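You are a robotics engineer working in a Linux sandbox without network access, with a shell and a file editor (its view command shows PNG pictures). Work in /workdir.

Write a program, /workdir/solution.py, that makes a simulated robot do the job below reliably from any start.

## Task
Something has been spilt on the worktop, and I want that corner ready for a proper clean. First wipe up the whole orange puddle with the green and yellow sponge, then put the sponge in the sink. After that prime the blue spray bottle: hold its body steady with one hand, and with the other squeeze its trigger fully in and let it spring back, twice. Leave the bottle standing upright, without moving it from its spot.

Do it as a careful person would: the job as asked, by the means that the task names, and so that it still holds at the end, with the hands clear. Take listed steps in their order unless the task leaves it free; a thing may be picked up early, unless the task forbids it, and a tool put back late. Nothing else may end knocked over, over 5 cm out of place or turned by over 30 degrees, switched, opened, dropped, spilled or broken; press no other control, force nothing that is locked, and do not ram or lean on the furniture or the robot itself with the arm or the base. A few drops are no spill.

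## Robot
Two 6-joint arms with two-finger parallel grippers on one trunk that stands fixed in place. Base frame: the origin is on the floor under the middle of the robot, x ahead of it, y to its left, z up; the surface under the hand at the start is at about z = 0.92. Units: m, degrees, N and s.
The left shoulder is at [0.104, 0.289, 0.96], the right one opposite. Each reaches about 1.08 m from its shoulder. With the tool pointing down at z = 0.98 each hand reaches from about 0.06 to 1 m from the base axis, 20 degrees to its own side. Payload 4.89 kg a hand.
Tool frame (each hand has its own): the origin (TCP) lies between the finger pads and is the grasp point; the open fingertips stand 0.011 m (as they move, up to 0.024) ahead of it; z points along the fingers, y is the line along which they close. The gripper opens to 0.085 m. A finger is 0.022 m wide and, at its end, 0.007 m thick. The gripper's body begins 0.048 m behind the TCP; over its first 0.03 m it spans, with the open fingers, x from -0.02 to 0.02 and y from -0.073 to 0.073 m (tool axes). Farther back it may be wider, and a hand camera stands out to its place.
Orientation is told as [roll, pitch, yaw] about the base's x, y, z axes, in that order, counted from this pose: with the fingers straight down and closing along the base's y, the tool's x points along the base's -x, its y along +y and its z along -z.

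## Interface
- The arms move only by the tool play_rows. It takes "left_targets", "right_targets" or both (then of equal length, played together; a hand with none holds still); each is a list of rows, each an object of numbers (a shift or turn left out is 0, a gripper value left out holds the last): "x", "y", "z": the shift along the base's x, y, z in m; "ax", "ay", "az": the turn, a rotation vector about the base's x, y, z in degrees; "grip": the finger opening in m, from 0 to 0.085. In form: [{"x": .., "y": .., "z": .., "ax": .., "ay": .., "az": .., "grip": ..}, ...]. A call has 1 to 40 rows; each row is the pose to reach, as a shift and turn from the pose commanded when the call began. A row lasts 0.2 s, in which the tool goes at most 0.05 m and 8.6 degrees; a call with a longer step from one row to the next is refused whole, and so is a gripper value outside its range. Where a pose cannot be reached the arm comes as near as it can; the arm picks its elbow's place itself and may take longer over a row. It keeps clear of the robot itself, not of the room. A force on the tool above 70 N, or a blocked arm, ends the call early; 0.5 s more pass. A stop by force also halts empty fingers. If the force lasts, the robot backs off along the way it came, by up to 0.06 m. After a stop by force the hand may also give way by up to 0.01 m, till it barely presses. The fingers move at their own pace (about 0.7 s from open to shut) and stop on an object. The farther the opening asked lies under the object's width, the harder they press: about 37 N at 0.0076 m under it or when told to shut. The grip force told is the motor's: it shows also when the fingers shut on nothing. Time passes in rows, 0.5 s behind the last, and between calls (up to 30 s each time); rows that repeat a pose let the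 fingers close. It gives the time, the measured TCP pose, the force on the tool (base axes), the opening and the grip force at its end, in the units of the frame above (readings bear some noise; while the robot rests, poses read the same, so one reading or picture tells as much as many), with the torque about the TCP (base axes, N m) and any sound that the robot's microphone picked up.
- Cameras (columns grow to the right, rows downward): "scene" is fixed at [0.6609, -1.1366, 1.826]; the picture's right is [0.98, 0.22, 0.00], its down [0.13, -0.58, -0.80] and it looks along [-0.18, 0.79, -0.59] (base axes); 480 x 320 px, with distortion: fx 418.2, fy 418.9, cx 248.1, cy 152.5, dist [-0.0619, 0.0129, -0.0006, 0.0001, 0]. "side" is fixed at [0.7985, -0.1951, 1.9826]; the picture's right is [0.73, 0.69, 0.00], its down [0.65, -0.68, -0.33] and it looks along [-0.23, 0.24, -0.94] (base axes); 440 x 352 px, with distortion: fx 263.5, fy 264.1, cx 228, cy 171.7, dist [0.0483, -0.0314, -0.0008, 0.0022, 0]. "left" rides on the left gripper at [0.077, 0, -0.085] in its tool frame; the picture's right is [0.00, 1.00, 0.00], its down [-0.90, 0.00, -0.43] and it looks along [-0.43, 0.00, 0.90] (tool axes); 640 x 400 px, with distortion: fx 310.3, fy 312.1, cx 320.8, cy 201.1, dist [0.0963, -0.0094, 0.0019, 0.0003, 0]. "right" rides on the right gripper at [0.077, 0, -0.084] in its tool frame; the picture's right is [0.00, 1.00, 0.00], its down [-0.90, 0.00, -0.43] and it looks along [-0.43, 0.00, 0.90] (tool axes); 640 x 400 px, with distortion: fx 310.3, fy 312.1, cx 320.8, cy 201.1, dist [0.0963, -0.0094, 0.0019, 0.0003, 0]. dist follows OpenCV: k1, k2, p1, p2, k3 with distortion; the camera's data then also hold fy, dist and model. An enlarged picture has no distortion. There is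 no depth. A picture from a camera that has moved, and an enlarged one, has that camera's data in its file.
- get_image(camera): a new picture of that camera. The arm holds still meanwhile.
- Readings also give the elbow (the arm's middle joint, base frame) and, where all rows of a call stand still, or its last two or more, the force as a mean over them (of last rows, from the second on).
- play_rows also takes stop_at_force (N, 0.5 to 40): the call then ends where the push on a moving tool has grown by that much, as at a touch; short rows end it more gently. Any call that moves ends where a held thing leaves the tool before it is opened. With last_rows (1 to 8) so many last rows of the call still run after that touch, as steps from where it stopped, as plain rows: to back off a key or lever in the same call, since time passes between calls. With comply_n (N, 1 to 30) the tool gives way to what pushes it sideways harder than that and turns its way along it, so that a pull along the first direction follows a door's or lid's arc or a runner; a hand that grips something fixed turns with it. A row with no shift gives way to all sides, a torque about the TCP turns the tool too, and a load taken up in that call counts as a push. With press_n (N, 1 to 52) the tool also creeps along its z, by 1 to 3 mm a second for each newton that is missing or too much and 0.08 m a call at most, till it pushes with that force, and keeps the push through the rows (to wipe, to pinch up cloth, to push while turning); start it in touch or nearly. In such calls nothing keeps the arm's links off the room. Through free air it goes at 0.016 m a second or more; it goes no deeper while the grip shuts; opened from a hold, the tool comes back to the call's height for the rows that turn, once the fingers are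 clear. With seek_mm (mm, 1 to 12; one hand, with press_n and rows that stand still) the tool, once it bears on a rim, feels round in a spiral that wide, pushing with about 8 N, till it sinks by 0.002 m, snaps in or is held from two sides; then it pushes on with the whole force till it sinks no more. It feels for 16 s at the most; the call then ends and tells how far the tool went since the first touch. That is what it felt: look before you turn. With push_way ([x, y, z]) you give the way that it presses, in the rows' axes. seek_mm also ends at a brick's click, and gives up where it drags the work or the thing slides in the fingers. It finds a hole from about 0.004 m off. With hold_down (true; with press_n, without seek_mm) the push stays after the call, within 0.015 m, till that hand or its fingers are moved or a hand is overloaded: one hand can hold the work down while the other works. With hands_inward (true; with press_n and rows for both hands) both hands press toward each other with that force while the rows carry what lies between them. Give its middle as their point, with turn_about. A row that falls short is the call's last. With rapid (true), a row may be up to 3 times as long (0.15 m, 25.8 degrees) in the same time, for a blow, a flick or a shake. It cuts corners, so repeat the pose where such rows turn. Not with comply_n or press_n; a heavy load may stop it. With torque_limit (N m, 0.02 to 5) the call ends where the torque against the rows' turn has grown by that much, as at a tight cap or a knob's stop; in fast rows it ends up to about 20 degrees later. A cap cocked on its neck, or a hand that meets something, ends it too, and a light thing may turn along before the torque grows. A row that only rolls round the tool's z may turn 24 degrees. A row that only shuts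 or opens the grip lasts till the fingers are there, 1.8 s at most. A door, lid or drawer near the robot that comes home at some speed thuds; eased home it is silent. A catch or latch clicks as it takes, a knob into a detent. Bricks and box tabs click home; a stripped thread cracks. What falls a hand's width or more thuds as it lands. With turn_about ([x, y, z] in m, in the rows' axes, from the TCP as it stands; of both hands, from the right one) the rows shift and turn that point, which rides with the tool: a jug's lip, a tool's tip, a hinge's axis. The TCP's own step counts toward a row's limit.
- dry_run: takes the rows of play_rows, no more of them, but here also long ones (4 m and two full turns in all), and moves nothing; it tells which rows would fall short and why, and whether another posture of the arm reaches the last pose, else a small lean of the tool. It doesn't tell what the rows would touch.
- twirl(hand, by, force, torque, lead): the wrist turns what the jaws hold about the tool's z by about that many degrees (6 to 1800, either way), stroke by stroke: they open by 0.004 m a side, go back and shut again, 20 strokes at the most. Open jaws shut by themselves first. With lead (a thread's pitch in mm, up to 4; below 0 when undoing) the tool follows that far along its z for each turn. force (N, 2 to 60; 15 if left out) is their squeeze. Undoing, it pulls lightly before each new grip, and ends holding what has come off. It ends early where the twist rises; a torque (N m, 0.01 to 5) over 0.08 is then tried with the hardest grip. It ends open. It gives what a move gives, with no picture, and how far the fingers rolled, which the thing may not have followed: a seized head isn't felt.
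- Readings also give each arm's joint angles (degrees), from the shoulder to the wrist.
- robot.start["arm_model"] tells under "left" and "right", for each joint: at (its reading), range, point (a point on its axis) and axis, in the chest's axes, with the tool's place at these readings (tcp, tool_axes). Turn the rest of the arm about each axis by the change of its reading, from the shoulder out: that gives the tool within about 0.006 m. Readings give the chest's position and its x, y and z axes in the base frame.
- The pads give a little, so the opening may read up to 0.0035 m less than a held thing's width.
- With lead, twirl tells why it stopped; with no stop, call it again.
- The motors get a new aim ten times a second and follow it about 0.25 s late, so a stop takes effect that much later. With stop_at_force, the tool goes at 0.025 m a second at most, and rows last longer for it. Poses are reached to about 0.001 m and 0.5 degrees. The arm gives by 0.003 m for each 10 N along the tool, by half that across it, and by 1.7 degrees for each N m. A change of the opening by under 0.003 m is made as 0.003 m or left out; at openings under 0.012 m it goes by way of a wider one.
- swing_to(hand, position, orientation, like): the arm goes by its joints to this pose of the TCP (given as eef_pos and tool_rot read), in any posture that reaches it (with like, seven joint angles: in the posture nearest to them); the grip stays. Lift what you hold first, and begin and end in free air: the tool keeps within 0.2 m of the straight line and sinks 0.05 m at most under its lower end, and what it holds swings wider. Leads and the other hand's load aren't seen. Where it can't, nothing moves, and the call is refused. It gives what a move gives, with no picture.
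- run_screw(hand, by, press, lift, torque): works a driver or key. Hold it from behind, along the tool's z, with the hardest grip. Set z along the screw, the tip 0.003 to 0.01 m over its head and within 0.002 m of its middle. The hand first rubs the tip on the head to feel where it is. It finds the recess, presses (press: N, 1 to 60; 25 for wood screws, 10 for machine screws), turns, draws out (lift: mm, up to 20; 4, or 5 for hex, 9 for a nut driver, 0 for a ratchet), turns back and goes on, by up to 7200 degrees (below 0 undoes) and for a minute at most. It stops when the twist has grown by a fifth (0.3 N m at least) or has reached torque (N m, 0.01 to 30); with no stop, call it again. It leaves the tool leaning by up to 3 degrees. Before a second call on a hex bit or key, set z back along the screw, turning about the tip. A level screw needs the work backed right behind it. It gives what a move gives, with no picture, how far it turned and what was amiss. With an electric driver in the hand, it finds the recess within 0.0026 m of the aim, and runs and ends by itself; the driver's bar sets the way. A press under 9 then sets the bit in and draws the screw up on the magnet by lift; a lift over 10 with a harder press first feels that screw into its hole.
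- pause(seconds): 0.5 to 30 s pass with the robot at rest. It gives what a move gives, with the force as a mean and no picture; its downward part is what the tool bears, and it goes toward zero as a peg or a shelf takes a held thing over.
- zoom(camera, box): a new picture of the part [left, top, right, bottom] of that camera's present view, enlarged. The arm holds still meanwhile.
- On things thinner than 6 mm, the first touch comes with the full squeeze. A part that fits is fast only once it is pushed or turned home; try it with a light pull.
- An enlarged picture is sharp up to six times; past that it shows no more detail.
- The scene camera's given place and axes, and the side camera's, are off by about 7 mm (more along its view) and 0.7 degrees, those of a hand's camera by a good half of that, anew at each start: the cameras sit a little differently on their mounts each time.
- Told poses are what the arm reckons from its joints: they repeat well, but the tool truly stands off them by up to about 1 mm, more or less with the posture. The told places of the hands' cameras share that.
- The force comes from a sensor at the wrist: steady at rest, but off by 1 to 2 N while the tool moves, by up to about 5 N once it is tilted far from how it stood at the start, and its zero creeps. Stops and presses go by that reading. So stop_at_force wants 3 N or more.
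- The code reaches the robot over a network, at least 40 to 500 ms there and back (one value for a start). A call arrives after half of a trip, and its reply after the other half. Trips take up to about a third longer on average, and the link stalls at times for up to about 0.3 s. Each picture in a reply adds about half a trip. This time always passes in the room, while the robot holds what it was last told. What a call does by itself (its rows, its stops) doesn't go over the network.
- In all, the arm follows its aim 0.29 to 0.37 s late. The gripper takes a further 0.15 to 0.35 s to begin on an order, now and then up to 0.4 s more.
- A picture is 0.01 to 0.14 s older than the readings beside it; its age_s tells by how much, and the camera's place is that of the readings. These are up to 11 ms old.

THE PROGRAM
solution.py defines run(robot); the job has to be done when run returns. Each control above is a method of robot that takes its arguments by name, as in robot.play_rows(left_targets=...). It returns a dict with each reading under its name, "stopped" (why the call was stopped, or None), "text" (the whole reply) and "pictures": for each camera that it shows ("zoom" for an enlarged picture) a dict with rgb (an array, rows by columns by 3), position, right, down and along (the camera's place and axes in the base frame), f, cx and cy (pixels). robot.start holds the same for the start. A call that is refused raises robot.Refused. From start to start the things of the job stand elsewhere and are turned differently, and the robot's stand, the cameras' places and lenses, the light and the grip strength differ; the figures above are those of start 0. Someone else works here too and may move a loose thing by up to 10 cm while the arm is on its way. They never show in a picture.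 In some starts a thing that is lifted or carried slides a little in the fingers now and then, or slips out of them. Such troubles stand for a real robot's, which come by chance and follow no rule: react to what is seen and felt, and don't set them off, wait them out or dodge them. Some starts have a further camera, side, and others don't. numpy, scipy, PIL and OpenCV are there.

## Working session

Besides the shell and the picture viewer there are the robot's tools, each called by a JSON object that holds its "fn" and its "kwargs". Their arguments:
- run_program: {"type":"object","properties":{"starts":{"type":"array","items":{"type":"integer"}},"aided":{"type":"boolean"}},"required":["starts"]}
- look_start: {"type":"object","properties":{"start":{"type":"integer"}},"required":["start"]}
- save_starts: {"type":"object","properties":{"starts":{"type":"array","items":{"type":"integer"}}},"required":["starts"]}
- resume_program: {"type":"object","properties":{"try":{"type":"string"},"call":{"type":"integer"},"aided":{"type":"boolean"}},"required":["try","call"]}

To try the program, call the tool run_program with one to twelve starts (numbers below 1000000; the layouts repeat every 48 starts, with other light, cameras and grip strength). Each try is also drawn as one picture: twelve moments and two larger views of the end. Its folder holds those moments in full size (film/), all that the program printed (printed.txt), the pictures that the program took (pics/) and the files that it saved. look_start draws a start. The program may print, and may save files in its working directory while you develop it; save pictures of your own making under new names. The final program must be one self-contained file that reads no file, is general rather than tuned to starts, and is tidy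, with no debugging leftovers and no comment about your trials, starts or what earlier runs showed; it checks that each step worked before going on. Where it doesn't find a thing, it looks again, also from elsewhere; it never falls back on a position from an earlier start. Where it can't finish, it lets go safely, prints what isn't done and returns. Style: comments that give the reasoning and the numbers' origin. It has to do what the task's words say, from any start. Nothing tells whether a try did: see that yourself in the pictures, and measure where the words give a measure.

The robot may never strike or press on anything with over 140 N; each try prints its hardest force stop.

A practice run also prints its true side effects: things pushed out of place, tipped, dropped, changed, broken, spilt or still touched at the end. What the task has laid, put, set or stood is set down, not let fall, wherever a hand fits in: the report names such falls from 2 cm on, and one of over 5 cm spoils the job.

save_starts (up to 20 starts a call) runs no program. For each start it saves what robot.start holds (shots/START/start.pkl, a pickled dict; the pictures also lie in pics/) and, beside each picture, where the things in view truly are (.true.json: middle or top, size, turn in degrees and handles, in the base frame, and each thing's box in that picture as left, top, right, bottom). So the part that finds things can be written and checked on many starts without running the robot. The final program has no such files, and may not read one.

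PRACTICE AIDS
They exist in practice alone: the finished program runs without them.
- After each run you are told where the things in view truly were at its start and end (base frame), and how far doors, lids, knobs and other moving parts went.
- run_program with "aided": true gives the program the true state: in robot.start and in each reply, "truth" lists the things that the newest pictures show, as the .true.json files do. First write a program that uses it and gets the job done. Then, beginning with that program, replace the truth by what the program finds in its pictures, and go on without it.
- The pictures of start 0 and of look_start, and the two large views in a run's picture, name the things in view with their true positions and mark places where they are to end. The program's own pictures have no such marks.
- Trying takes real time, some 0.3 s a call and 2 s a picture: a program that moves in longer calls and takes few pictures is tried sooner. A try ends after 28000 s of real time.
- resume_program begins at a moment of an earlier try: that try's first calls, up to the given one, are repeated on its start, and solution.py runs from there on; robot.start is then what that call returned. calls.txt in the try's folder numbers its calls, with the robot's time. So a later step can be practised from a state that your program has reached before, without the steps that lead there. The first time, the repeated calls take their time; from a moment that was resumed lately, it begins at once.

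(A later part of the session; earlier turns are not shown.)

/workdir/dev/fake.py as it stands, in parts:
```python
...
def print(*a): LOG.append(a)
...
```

View /workdir/dev/a.png

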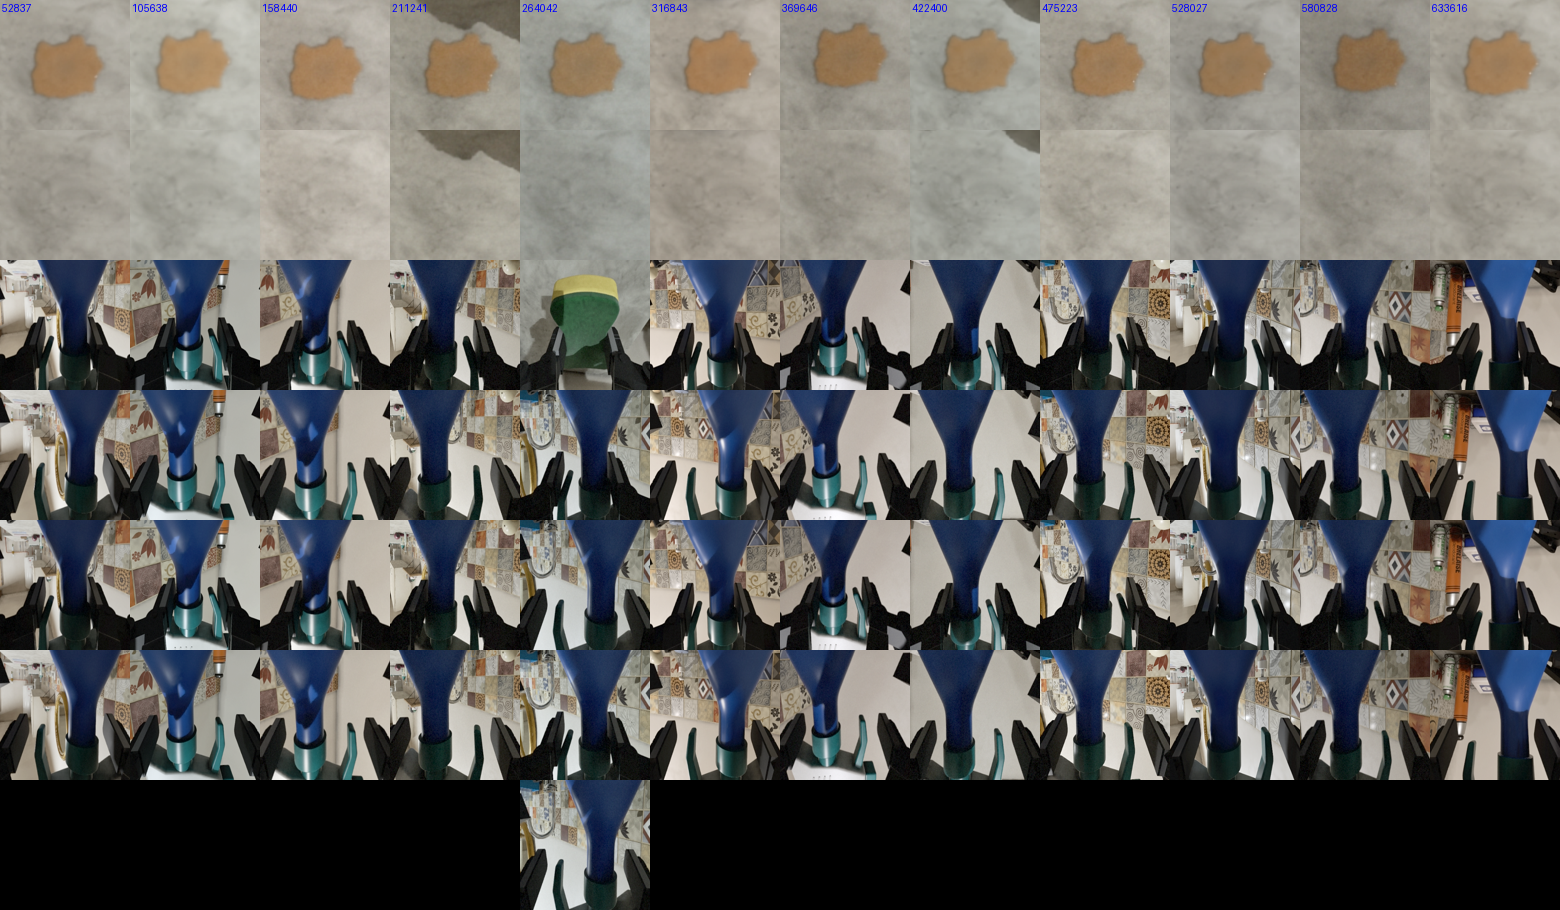

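{"fn": "run_program", "kwargs": {"starts": [686402,739231,792014,844801,897605,950406,26409,79210,132011,184818,237619,290420]}}

```text
start 686402: the program ran to its end; ended at 238 s after 123 calls; force stops 0; side effects: none; picture: runs/024_start686402/film.png
truly, at the start (base frame, m): sponge middle [0.459, 0.225, 0.936]; sink top [0.664, -0.153, 0.736], turned -90.0 degrees; glass cleaner spray middle [0.688, 0.534, 1.055], turned -4.0 degrees
truly, at the end (base frame, m): sponge middle [0.659, -0.157, 0.752]; sink top [0.664, -0.153, 0.736], turned -90.0 degrees; glass cleaner spray middle [0.687, 0.532, 1.055], turned -10.0 degrees; glass cleaner spray trigger middle [0.651, 0.538, 1.145], turned to -0.0 degrees (shut 0.0, open 20.0); tap spout middle [0.891, -0.196, 1.143], turned to 0.0 degrees (shut 0.0, open -70.0)
truly, parts that move: tap spout turns from 0 (shut) to -70 (open) degrees: 0 at the start, 0 to 0 on the way, 0 at the end; glass cleaner spray trigger turns from 0 (shut) to 20 (open) degrees: -0 at the start, -0 to 20 on the way, -0 at the end; cotton bud box lid turns from 0 (shut) to 110 (open) degrees: -0 at the start, -0 to -0 on the way, -0 at the end; deodorant can button slides from 0 (shut) to 3 (open) mm: -0 at the start, -0 to -0 on the way, -0 at the end; air freshener can button slides from 0 (shut) to 3 (open) mm: -0 at the start, -0 to -0 on the way, -0 at the end; tap lever turns from 0 (shut) to 28 (open) degrees: -0 at the start, -0 to -0 on the way, -0 at the end; hand soap bottle pump slides from 0 (shut) to 13 (open) mm: -0 at the start, -0 to -0 on the way, -0 at the end
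For both hands to reach it, the bottle is turned by 60 degrees and shifted by 0.02 m, to be put back.
All done.

start 739231: the program ran to its end; ended at 305 s after 129 calls; force stops 0; side effects: none; picture: runs/024_start739231/film.png
truly, at the start (base frame, m): sponge middle [0.439, 0.273, 0.936]; sink top [0.664, -0.203, 0.736], turned -90.0 degrees; glass cleaner spray middle [0.735, 0.462, 1.055], turned 19.0 degrees; glass cleaner spray trigger middle [0.7, 0.45, 1.145], turned to -0.0 degrees (shut 0.0, open 20.0)
truly, at the end (base frame, m): sponge middle [0.655, -0.121, 0.752]; sink top [0.664, -0.203, 0.736], turned -90.0 degrees; glass cleaner spray middle [0.738, 0.462, 1.055], turned 20.0 degrees; glass cleaner spray trigger middle [0.703, 0.449, 1.145], turned to -0.0 degrees (shut 0.0, open 20.0); tap spout middle [0.891, -0.246, 1.143], turned to 0.0 degrees (shut 0.0, open -70.0)
truly, parts that move: glass cleaner spray trigger turns from 0 (shut) to 20 (open) degrees: -0 at the start, -0 to 20 on the way, -0 at the end; tap spout turns from 0 (shut) to -70 (open) degrees: 0 at the start, 0 to 0 on the way, 0 at the end; corner cupboard door turns from 0 (shut) to 88 (open) degrees: 0 at the start, 0 to 0 on the way, 0 at the end; hand soap bottle pump slides from 0 (shut) to 13 (open) mm: -0 at the start, -0 to -0 on the way, -0 at the end; deodorant can button slides from 0 (shut) to 3 (open) mm: -0 at the start, -0 to -0 on the way, -0 at the end; cotton bud box lid turns from 0 (shut) to 110 (open) degrees: -0 at the start, -0 to -0 on the way, -0 at the end; tap lever turns from 0 (shut) to 28 (open) degrees: -0 at the start, -0 to -0 on the way, -0 at the end; air freshener can button slides from 0 (shut)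 to 3 (open) mm: -0 at the start, -0 to -0 on the way, -0 at the end
For both hands to reach it, the bottle is turned by 30 degrees and shifted by 0.00 m, to be put back.
All done.

start 792014: the program ran to its end; ended at 358 s after 157 calls; force stops 0; side effects: none; picture: runs/024_start792014/film.png
truly, at the start (base frame, m): sponge middle [0.4, 0.181, 0.936]; sink top [0.564, -0.152, 0.736], turned -90.0 degrees; glass cleaner spray middle [0.355, 0.393, 1.055], turned 43.0 degrees; glass cleaner spray trigger middle [0.329, 0.368, 1.145], turned to -0.0 degrees (shut 0.0, open 20.0); tap spout middle [0.791, -0.196, 1.143], turned to 0.0 degrees (shut 0.0, open -70.0); tap lever middle [0.791, -0.129, 1.011], turned to -0.0 degrees (shut 0.0, open 28.0); small tile brush middle [0.727, -0.534, 0.943], turned -80.0 degrees; tall beaker middle [0.794, -0.5, 0.985], turned -88.0 degrees; toothpaste tube middle [0.757, -0.594, 1.006], turned 10.0 degrees; blue tray middle [0.783, -0.536, 0.952], turned -88.0 degrees
truly, at the end (base frame, m): sponge middle [0.483, -0.268, 0.752]; sink top [0.564, -0.152, 0.736], turned -90.0 degrees; glass cleaner spray middle [0.357, 0.39, 1.055], turned 32.0 degrees; glass cleaner spray trigger middle [0.326, 0.371, 1.145], turned to -0.0 degrees (shut 0.0, open 20.0); tap spout middle [0.791, -0.196, 1.143], turned to 0.0 degrees (shut 0.0, open -70.0)
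truly, parts that move: glass cleaner spray trigger turns from 0 (shut) to 20 (open) degrees: -0 at the start, -0 to 20 on the way, -0 at the end; tap spout turns from 0 (shut) to -70 (open) degrees: 0 at the start, 0 to 0 on the way, 0 at the end; tap lever turns from 0 (shut) to 28 (open) degrees: -0 at the start, -0 to -0 on the way, -0 at the end; hand soap bottle pump slides from 0 (shut) to 13 (open) mm: -0 at the start, -0 to -0 on the way, -0 at the end; cotton bud box lid turns from 0 (shut) to 110 (open) degrees: -0 at the start, -0 to -0 on the way, -0 at the end; deodorant can button slides from 0 (shut) to 3 (open) mm: -0 at the start, -0 to -0 on the way, -0 at the end; air freshener can button slides from 0 (shut) to 3 (open) mm: -0 at the start, -0 to -0 on the way, -0 at the end; sink cupboard door turns from 0 (shut) to 100 (open) degrees: 0 at the start, 0 to 0 on the way, 0 at the end
All done.

start 844801: the program ran to its end; ended at 181 s after 89 calls; force stops 0; side effects: none; picture: runs/024_start844801/film.png
truly, at the start (base frame, m): sponge middle [0.624, 0.058, 0.936]; sink top [0.614, -0.252, 0.736], turned -90.0 degrees; glass cleaner spray middle [0.668, 0.409, 1.055], turned -85.0 degrees; glass cleaner spray trigger middle [0.664, 0.446, 1.145], turned to -0.0 degrees (shut 0.0, open 20.0); deodorant can button middle [0.844, 0.622, 1.134], slid to -0.0 (shut 0.0, open 0.003); cotton bud box lid middle [0.768, 0.688, 0.981], turned to -0.0 degrees (shut 0.0, open 110.0); deodorant can middle [0.844, 0.622, 1.025], turned -40.0 degrees; cotton bud box middle [0.768, 0.688, 0.948], turned -86.0 degrees
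truly, at the end (base frame, m): sponge middle [0.611, -0.171, 0.752]; glass cleaner spray middle [0.669, 0.411, 1.055], turned -85.0 degrees; glass cleaner spray trigger middle [0.665, 0.447, 1.145], turned to -0.0 degrees (shut 0.0, open 20.0); tap spout middle [0.841, -0.296, 1.143], turned to 0.0 degrees (shut 0.0, open -70.0)
truly, parts that move: glass cleaner spray trigger turns from 0 (shut) to 20 (open) degrees: -0 at the start, -0 to 20 on the way, -0 at the end; deodorant can button slides from 0 (shut) to 3 (open) mm: -0 at the start, -0 to -0 on the way, -0 at the end; cotton bud box lid turns from 0 (shut) to 110 (open) degrees: -0 at the start, -0 to -0 on the way, -0 at the end; tap spout turns from 0 (shut) to -70 (open) degrees: 0 at the start, 0 to 0 on the way, 0 at the end; hand soap bottle pump slides from 0 (shut) to 13 (open) mm: -0 at the start, -0 to -0 on the way, -0 at the end; tap lever turns from 0 (shut) to 28 (open) degrees: -0 at the start, -0 to -0 on the way, -0 at the end; air freshener can button slides from 0 (shut) to 3 (open) mm: -0 at the start, -0 to -0 on the way, -0 at the end
All done.

start 897605: the program ran to its end; ended at 208 s after 96 calls; force stops 0; side effects: none; picture: runs/024_start897605/film.png
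truly, at the start (base frame, m): sponge middle [0.546, 0.109, 0.936]; sink top [0.614, -0.253, 0.736], turned -90.0 degrees; glass cleaner spray middle [0.635, 0.417, 1.055], turned -56.0 degrees; glass cleaner spray trigger middle [0.614, 0.447, 1.145], turned to -0.0 degrees (shut 0.0, open 20.0); deodorant can button middle [0.844, 0.622, 1.134], slid to -0.0 (shut 0.0, open 0.003)
truly, at the end (base frame, m): sponge middle [0.618, -0.21, 0.752]; sink top [0.614, -0.253, 0.736], turned -90.0 degrees; glass cleaner spray middle [0.633, 0.417, 1.055], turned -54.0 degrees; glass cleaner spray trigger middle [0.612, 0.446, 1.145], turned to -0.0 degrees (shut 0.0, open 20.0); tap spout middle [0.841, -0.296, 1.143], turned to 0.0 degrees (shut 0.0, open -70.0)
truly, parts that move: glass cleaner spray trigger turns from 0 (shut) to 20 (open) degrees: -0 at the start, -0 to 20 on the way, -0 at the end; deodorant can button slides from 0 (shut) to 3 (open) mm: -0 at the start, -0 to -0 on the way, -0 at the end; tap spout turns from 0 (shut) to -70 (open) degrees: 0 at the start, 0 to 0 on the way, 0 at the end; hand soap bottle pump slides from 0 (shut) to 13 (open) mm: -0 at the start, -0 to -0 on the way, -0 at the end; tap lever turns from 0 (shut) to 28 (open) degrees: -0 at the start, -0 to -0 on the way, -0 at the end; cotton bud box lid turns from 0 (shut) to 110 (open) degrees: -0 at the start, -0 to -0 on the way, -0 at the end; corner cupboard door turns from 0 (shut) to 88 (open) degrees: 0 at the start, 0 to 0 on the way, 0 at the end; air freshener can button slides from 0 (shut) to 3 (open) mm: -0 at the start, -0 to -0 on the way, -0 at the end
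All done.

start 950406: the program ran to its end; ended at 202 s after 89 calls; force stops 0; side effects: none; picture: runs/024_start950406/film.png
truly, at the start (base frame, m): sponge middle [0.385, 0.234, 0.936]; sink top [0.614, -0.152, 0.736], turned -90.0 degrees; glass cleaner spray middle [0.535, 0.356, 1.055], turned -148.0 degrees; glass cleaner spray trigger middle [0.566, 0.376, 1.145], turned to -0.0 degrees (shut 0.0, open 20.0); tap spout middle [0.841, -0.196, 1.143], turned to 0.0 degrees (shut 0.0, open -70.0); tap lever middle [0.841, -0.129, 1.011], turned to -0.0 degrees (shut 0.0, open 28.0); small tile brush middle [0.777, -0.534, 0.943], turned -80.0 degrees; tall beaker middle [0.844, -0.5, 0.985], turned -88.0 degrees
truly, at the end (base frame, m): sponge middle [0.609, -0.152, 0.752]; glass cleaner spray middle [0.535, 0.357, 1.055], turned -147.0 degrees; glass cleaner spray trigger middle [0.566, 0.377, 1.145], turned to -0.0 degrees (shut 0.0, open 20.0); tap spout middle [0.841, -0.196, 1.143], turned to 0.0 degrees (shut 0.0, open -70.0)
truly, parts that move: glass cleaner spray trigger turns from 0 (shut) to 20 (open) degrees: -0 at the start, -0 to 20 on the way, -0 at the end; tap spout turns from 0 (shut) to -70 (open) degrees: 0 at the start, 0 to 0 on the way, 0 at the end; tap lever turns from 0 (shut) to 28 (open) degrees: -0 at the start, -0 to -0 on the way, -0 at the end; cotton bud box lid turns from 0 (shut) to 110 (open) degrees: -0 at the start, -0 to -0 on the way, -0 at the end; deodorant can button slides from 0 (shut) to 3 (open) mm: -0 at the start, -0 to -0 on the way, -0 at the end; corner cupboard door turns from 0 (shut) to 88 (open) degrees: 0 at the start, 0 to 0 on the way, 0 at the end; air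 freshener can button slides from 0 (shut) to 3 (open) mm: -0 at the start, -0 to -0 on the way, -0 at the end; hand soap bottle pump slides from 0 (shut) to 13 (open) mm: -0 at the start, -0 to -0 on the way, -0 at the end
All done.

start 26409: the program ran to its end; ended at 206 s after 97 calls; force stops 0; side effects: none; picture: runs/024_start26409/film.png
truly, at the start (base frame, m): sponge middle [0.446, 0.088, 0.936]; sink top [0.564, -0.252, 0.736], turned -90.0 degrees; glass cleaner spray middle [0.454, 0.23, 1.055], turned 53.0 degrees; glass cleaner spray trigger middle [0.432, 0.201, 1.145], turned to -0.0 degrees (shut 0.0, open 20.0); deodorant can button middle [0.794, 0.622, 1.134], slid to -0.0 (shut 0.0, open 0.003); deodorant can middle [0.794, 0.622, 1.025], turned -40.0 degrees; cotton bud box lid middle [0.718, 0.688, 0.981], turned to -0.0 degrees (shut 0.0, open 110.0)
truly, at the end (base frame, m): sponge middle [0.563, -0.253, 0.752]; sink top [0.564, -0.252, 0.736], turned -90.0 degrees; glass cleaner spray middle [0.454, 0.228, 1.055], turned 52.0 degrees; glass cleaner spray trigger middle [0.431, 0.199, 1.145], turned to -0.0 degrees (shut 0.0, open 20.0); tap spout middle [0.791, -0.296, 1.143], turned to 0.0 degrees (shut 0.0, open -70.0)
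truly, parts that move: glass cleaner spray trigger turns from 0 (shut) to 20 (open) degrees: -0 at the start, -0 to 20 on the way, -0 at the end; deodorant can button slides from 0 (shut) to 3 (open) mm: -0 at the start, -0 to -0 on the way, -0 at the end; cotton bud box lid turns from 0 (shut) to 110 (open) degrees: -0 at the start, -0 to -0 on the way, -0 at the end; tap spout turns from 0 (shut) to -70 (open) degrees: 0 at the start, 0 to 0 on the way, 0 at the end; hand soap bottle pump slides from 0 (shut) to 13 (open) mm: -0 at the start, -0 to -0 on the way, -0 at the end; corner cupboard door turns from 0 (shut) to 88 (open) degrees: 0 at the start, 0 to 0 on the way, 0 at the end; air freshener can button slides from 0 (shut) to 3 (open) mm: -0 at the start, -0 to -0 on the way, -0 at the end; tap lever turns from 0 (shut) to 28 (open) degrees: -0 at the start, -0 to -0 on the way, -0 at the end
All done.

start 79210: the program ran to its end; ended at 180 s after 89 calls; force stops 0; side effects: none; picture: runs/024_start79210/film.png
truly, at the start (base frame, m): sponge middle [0.472, 0.186, 0.936]; sink top [0.664, -0.203, 0.736], turned -90.0 degrees; glass cleaner spray middle [0.592, 0.244, 1.055], turned -101.0 degrees; glass cleaner spray trigger middle [0.598, 0.28, 1.145], turned to -0.0 degrees (shut 0.0, open 20.0)
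truly, at the end (base frame, m): sponge middle [0.662, -0.12, 0.752]; sink top [0.664, -0.203, 0.736], turned -90.0 degrees; glass cleaner spray middle [0.591, 0.245, 1.055], turned -100.0 degrees; glass cleaner spray trigger middle [0.598, 0.281, 1.145], turned to -0.0 degrees (shut 0.0, open 20.0); tap spout middle [0.891, -0.246, 1.143], turned to 0.0 degrees (shut 0.0, open -70.0)
truly, parts that move: glass cleaner spray trigger turns from 0 (shut) to 20 (open) degrees: -0 at the start, -0 to 20 on the way, -0 at the end; tap spout turns from 0 (shut) to -70 (open) degrees: 0 at the start, 0 to 0 on the way, 0 at the end; cotton bud box lid turns from 0 (shut) to 110 (open) degrees: -0 at the start, -0 to -0 on the way, -0 at the end; corner cupboard door turns from 0 (shut) to 88 (open) degrees: 0 at the start, 0 to 0 on the way, 0 at the end; deodorant can button slides from 0 (shut) to 3 (open) mm: -0 at the start, -0 to -0 on the way, -0 at the end; air freshener can button slides from 0 (shut) to 3 (open) mm: -0 at the start, -0 to -0 on the way, -0 at the end; tap lever turns from 0 (shut) to 28 (open) degrees: -0 at the start, -0 to -0 on the way, -0 at the end; hand soap bottle pump slides from 0 (shut) to 13 (open) mm: -0 at the start, -0 to -0 on the way, -0 at the end
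All done.

start 132011: the program ran to its end; ended at 187 s after 89 calls; force stops 0; side effects: none; picture: runs/024_start132011/film.png
truly, at the start (base frame, m): sponge middle [0.48, 0.355, 0.936]; sink top [0.664, -0.153, 0.736], turned -90.0 degrees; glass cleaner spray middle [0.59, 0.159, 1.055], turned 21.0 degrees; glass cleaner spray trigger middle [0.555, 0.146, 1.145], turned to -0.0 degrees (shut 0.0, open 20.0)
truly, at the end (base frame, m): sponge middle [0.655, -0.197, 0.752]; sink top [0.664, -0.153, 0.736], turned -90.0 degrees; glass cleaner spray middle [0.59, 0.157, 1.055], turned 21.0 degrees; glass cleaner spray trigger middle [0.556, 0.144, 1.145], turned to -0.0 degrees (shut 0.0, open 20.0); tap spout middle [0.891, -0.196, 1.143], turned to 0.0 degrees (shut 0.0, open -70.0)
truly, parts that move: glass cleaner spray trigger turns from 0 (shut) to 20 (open) degrees: -0 at the start, -0 to 20 on the way, -0 at the end; tap spout turns from 0 (shut) to -70 (open) degrees: 0 at the start, 0 to 0 on the way, 0 at the end; cotton bud box lid turns from 0 (shut) to 110 (open) degrees: -0 at the start, -0 to -0 on the way, -0 at the end; deodorant can button slides from 0 (shut) to 3 (open) mm: -0 at the start, -0 to -0 on the way, -0 at the end; air freshener can button slides from 0 (shut) to 3 (open) mm: -0 at the start, -0 to -0 on the way, -0 at the end; tap lever turns from 0 (shut) to 28 (open) degrees: -0 at the start, -0 to -0 on the way, -0 at the end; hand soap bottle pump slides from 0 (shut) to 13 (open) mm: -0 at the start, -0 to -0 on the way, -0 at the end
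All done.

start 184818: the program ran to its end; ended at 187 s after 90 calls; force stops 0; side effects: none; picture: runs/024_start184818/film.png
truly, at the start (base frame, m): sponge middle [0.426, 0.176, 0.936]; sink top [0.614, -0.253, 0.736], turned -90.0 degrees; glass cleaner spray middle [0.647, 0.324, 1.055], turned -41.0 degrees; glass cleaner spray trigger middle [0.62, 0.348, 1.145], turned to -0.0 degrees (shut 0.0, open 20.0); cotton bud box lid middle [0.768, 0.688, 0.981], turned to -0.0 degrees (shut 0.0, open 110.0); deodorant can button middle [0.844, 0.622, 1.134], slid to -0.0 (shut 0.0, open 0.003); cotton bud box middle [0.768, 0.688, 0.948], turned -86.0 degrees; deodorant can middle [0.844, 0.622, 1.025], turned -40.0 degrees; wire basket middle [0.815, 0.678, 0.943], turned -90.0 degrees; air freshener can button middle [0.895, 0.619, 1.034], slid to -0.0 (shut 0.0, open 0.003); china duck middle [0.82, 0.061, 0.985], turned -50.0 degrees; nail brush middle [0.827, 0.051, 0.966], turned -50.0 degrees; air freshener can middle [0.895, 0.619, 0.975], turned -40.0 degrees
truly, at the end (base frame, m): sponge middle [0.657, -0.254, 0.752]; sink top [0.614, -0.253, 0.736], turned -90.0 degrees; glass cleaner spray middle [0.646, 0.322, 1.055], turned -40.0 degrees; glass cleaner spray trigger middle [0.618, 0.346, 1.145], turned to -0.0 degrees (shut 0.0, open 20.0); tap spout middle [0.841, -0.296, 1.143], turned to 0.0 degrees (shut 0.0, open -70.0)
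truly, parts that move: glass cleaner spray trigger turns from 0 (shut) to 20 (open) degrees: -0 at the start, -0 to 20 on the way, -0 at the end; cotton bud box lid turns from 0 (shut) to 110 (open) degrees: -0 at the start, -0 to -0 on the way, -0 at the end; deodorant can button slides from 0 (shut) to 3 (open) mm: -0 at the start, -0 to -0 on the way, -0 at the end; air freshener can button slides from 0 (shut) to 3 (open) mm: -0 at the start, -0 to -0 on the way, -0 at the end; tap spout turns from 0 (shut) to -70 (open) degrees: 0 at the start, 0 to 0 on the way, 0 at the end; corner cupboard door turns from 0 (shut) to 88 (open) degrees: 0 at the start, 0 to 0 on the way, 0 at the end; tap lever turns from 0 (shut) to 28 (open) degrees: -0 at the start, -0 to -0 on the way, -0 at the end; sink cupboard door turns from 0 (shut) to 100 (open) degrees: 0 at the start, 0 to 0 on the way, 0 at the end
All done.

start 237619: the program ran to its end; ended at 165 s after 89 calls; force stops 0; side effects: none; picture: runs/024_start237619/film.png
truly, at the start (base frame, m): sponge middle [0.462, 0.097, 0.936]; sink top [0.664, -0.203, 0.736], turned -90.0 degrees; glass cleaner spray middle [0.679, 0.38, 1.055], turned 96.0 degrees; glass cleaner spray trigger middle [0.683, 0.344, 1.145], turned to -0.0 degrees (shut 0.0, open 20.0); deodorant can button middle [0.894, 0.672, 1.134], slid to -0.0 (shut 0.0, open 0.003)
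truly, at the end (base frame, m): sponge middle [0.662, -0.127, 0.752]; sink top [0.664, -0.203, 0.736], turned -90.0 degrees; glass cleaner spray middle [0.679, 0.38, 1.055], turned 96.0 degrees; glass cleaner spray trigger middle [0.683, 0.344, 1.145], turned to -0.0 degrees (shut 0.0, open 20.0); tap spout middle [0.891, -0.246, 1.143], turned to 0.0 degrees (shut 0.0, open -70.0)
truly, parts that move: glass cleaner spray trigger turns from 0 (shut) to 20 (open) degrees: -0 at the start, -0 to 20 on the way, -0 at the end; deodorant can button slides from 0 (shut) to 3 (open) mm: -0 at the start, -0 to -0 on the way, -0 at the end; tap spout turns from 0 (shut) to -70 (open) degrees: 0 at the start, 0 to 0 on the way, 0 at the end; cotton bud box lid turns from 0 (shut) to 110 (open) degrees: -0 at the start, -0 to -0 on the way, -0 at the end; tap lever turns from 0 (shut) to 28 (open) degrees: -0 at the start, -0 to -0 on the way, -0 at the end; hand soap bottle pump slides from 0 (shut) to 13 (open) mm: -0 at the start, -0 to -0 on the way, -0 at the end; air freshener can button slides from 0 (shut) to 3 (open) mm: -0 at the start, -0 to -0 on the way, -0 at the end
All done.

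start 290420: the program ran to its end; ended at 224 s after 97 calls; force stops 0; side effects: none; picture: runs/024_start290420/film.png
truly, at the start (base frame, m): sponge middle [0.491, 0.148, 0.936]; sink top [0.564, -0.153, 0.736], turned -90.0 degrees; glass cleaner spray middle [0.657, 0.334, 1.055], turned -26.0 degrees; glass cleaner spray trigger middle [0.624, 0.35, 1.145], turned to -0.0 degrees (shut 0.0, open 20.0); deodorant can button middle [0.794, 0.722, 1.134], slid to -0.0 (shut 0.0, open 0.003); tap spout middle [0.791, -0.196, 1.143], turned to 0.0 degrees (shut 0.0, open -70.0)
truly, at the end (base frame, m): sponge middle [0.565, -0.153, 0.752]; sink top [0.564, -0.153, 0.736], turned -90.0 degrees; glass cleaner spray middle [0.657, 0.334, 1.055], turned -25.0 degrees; glass cleaner spray trigger middle [0.623, 0.349, 1.145], turned to -0.0 degrees (shut 0.0, open 20.0); tap spout middle [0.791, -0.196, 1.143], turned to 0.0 degrees (shut 0.0, open -70.0)
truly, parts that move: glass cleaner spray trigger turns from 0 (shut) to 20 (open) degrees: -0 at the start, -0 to 20 on the way, -0 at the end; deodorant can button slides from 0 (shut) to 3 (open) mm: -0 at the start, -0 to -0 on the way, -0 at the end; tap spout turns from 0 (shut) to -70 (open) degrees: 0 at the start, 0 to 0 on the way, 0 at the end; hand soap bottle pump slides from 0 (shut) to 13 (open) mm: -0 at the start, -0 to -0 on the way, -0 at the end; tap lever turns from 0 (shut) to 28 (open) degrees: -0 at the start, -0 to -0 on the way, -0 at the end; cotton bud box lid turns from 0 (shut) to 110 (open) degrees: -0 at the start, -0 to -0 on the way, -0 at the end; air freshener can button slides from 0 (shut) to 3 (open) mm: -0 at the start, -0 to -0 on the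 way, -0 at the end
All done.
```

```bash
cd /workdir/dev && OMP_NUM_THREADS=1 python3 t37.py 024
```

```text
(no output)
```

View /workdir/dev/a.png

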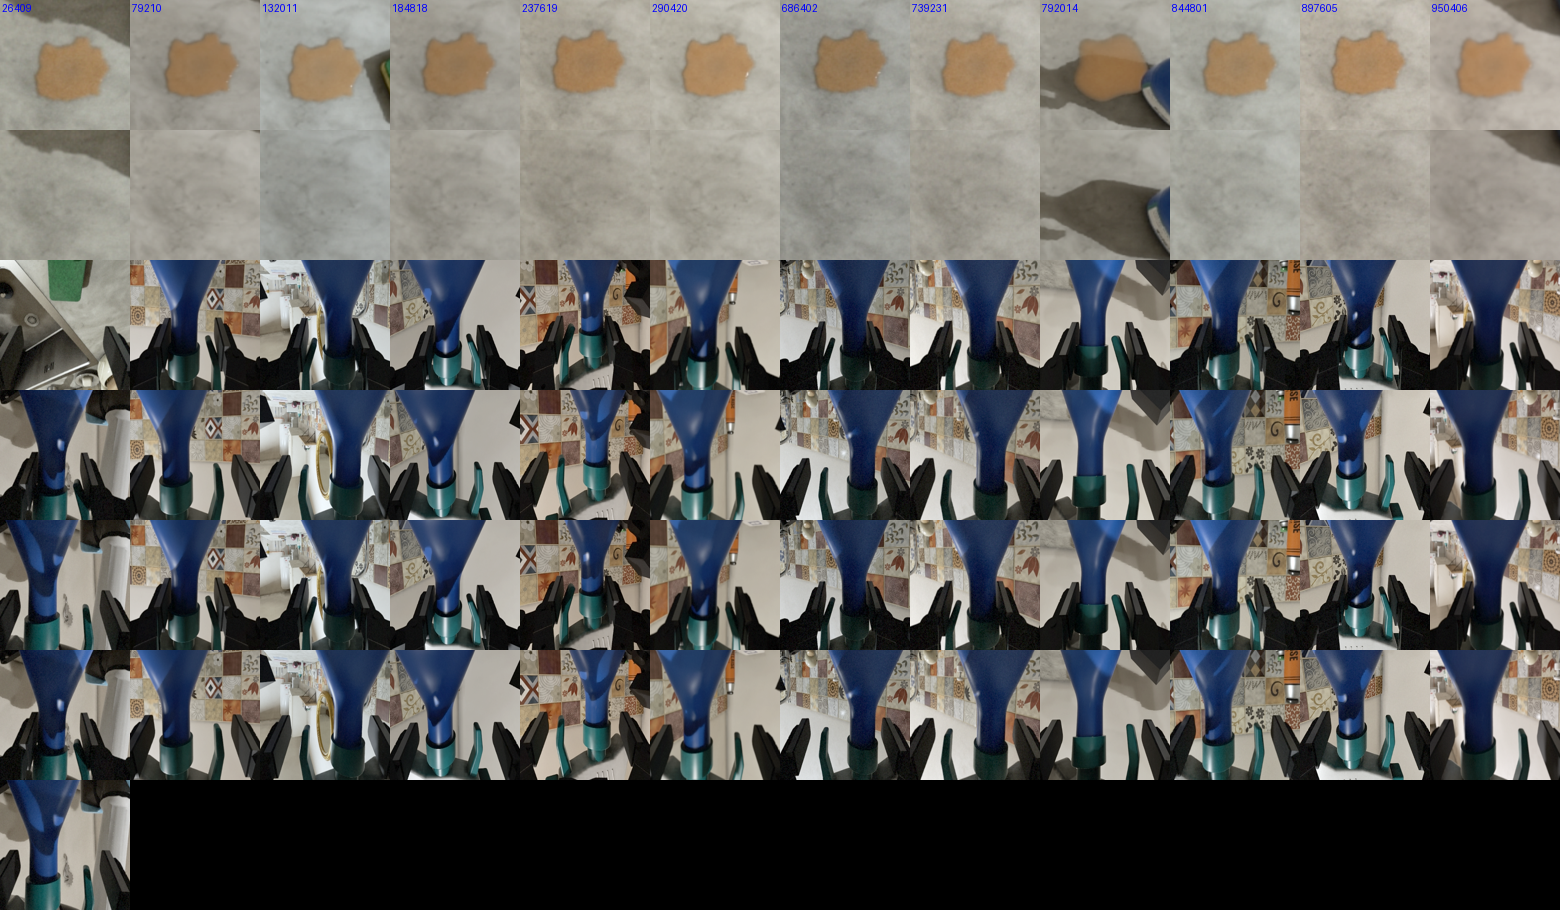

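```bash
cd /workdir && ls -la solution.py && wc -l solution.py && python3 -c "import ast;ast.parse(open('solution.py').read());print('parses')" && md5sum solution.py && (find . -name 'solution.py' -newermt '2000-01-01' -not -path './solution.py' | sort | tail -5 | xargs -r md5sum); grep -nE "open\(|np\.load|pickle|imread|imwrite|truth" solution.py; ls
```

```text
-rw-r--r-- 1 agent agent 83750 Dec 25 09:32 solution.py
1598 solution.py
parses
c79799e68eec5f359764dea1dc39f2cd  solution.py
c79799e68eec5f359764dea1dc39f2cd  ./runs/024_start792014/solution.py
c79799e68eec5f359764dea1dc39f2cd  ./runs/024_start79210/solution.py
c79799e68eec5f359764dea1dc39f2cd  ./runs/024_start844801/solution.py
c79799e68eec5f359764dea1dc39f2cd  ./runs/024_start897605/solution.py
c79799e68eec5f359764dea1dc39f2cd  ./runs/024_start950406/solution.py
dev
pics
runs
shots
solution.py
src
start0
```

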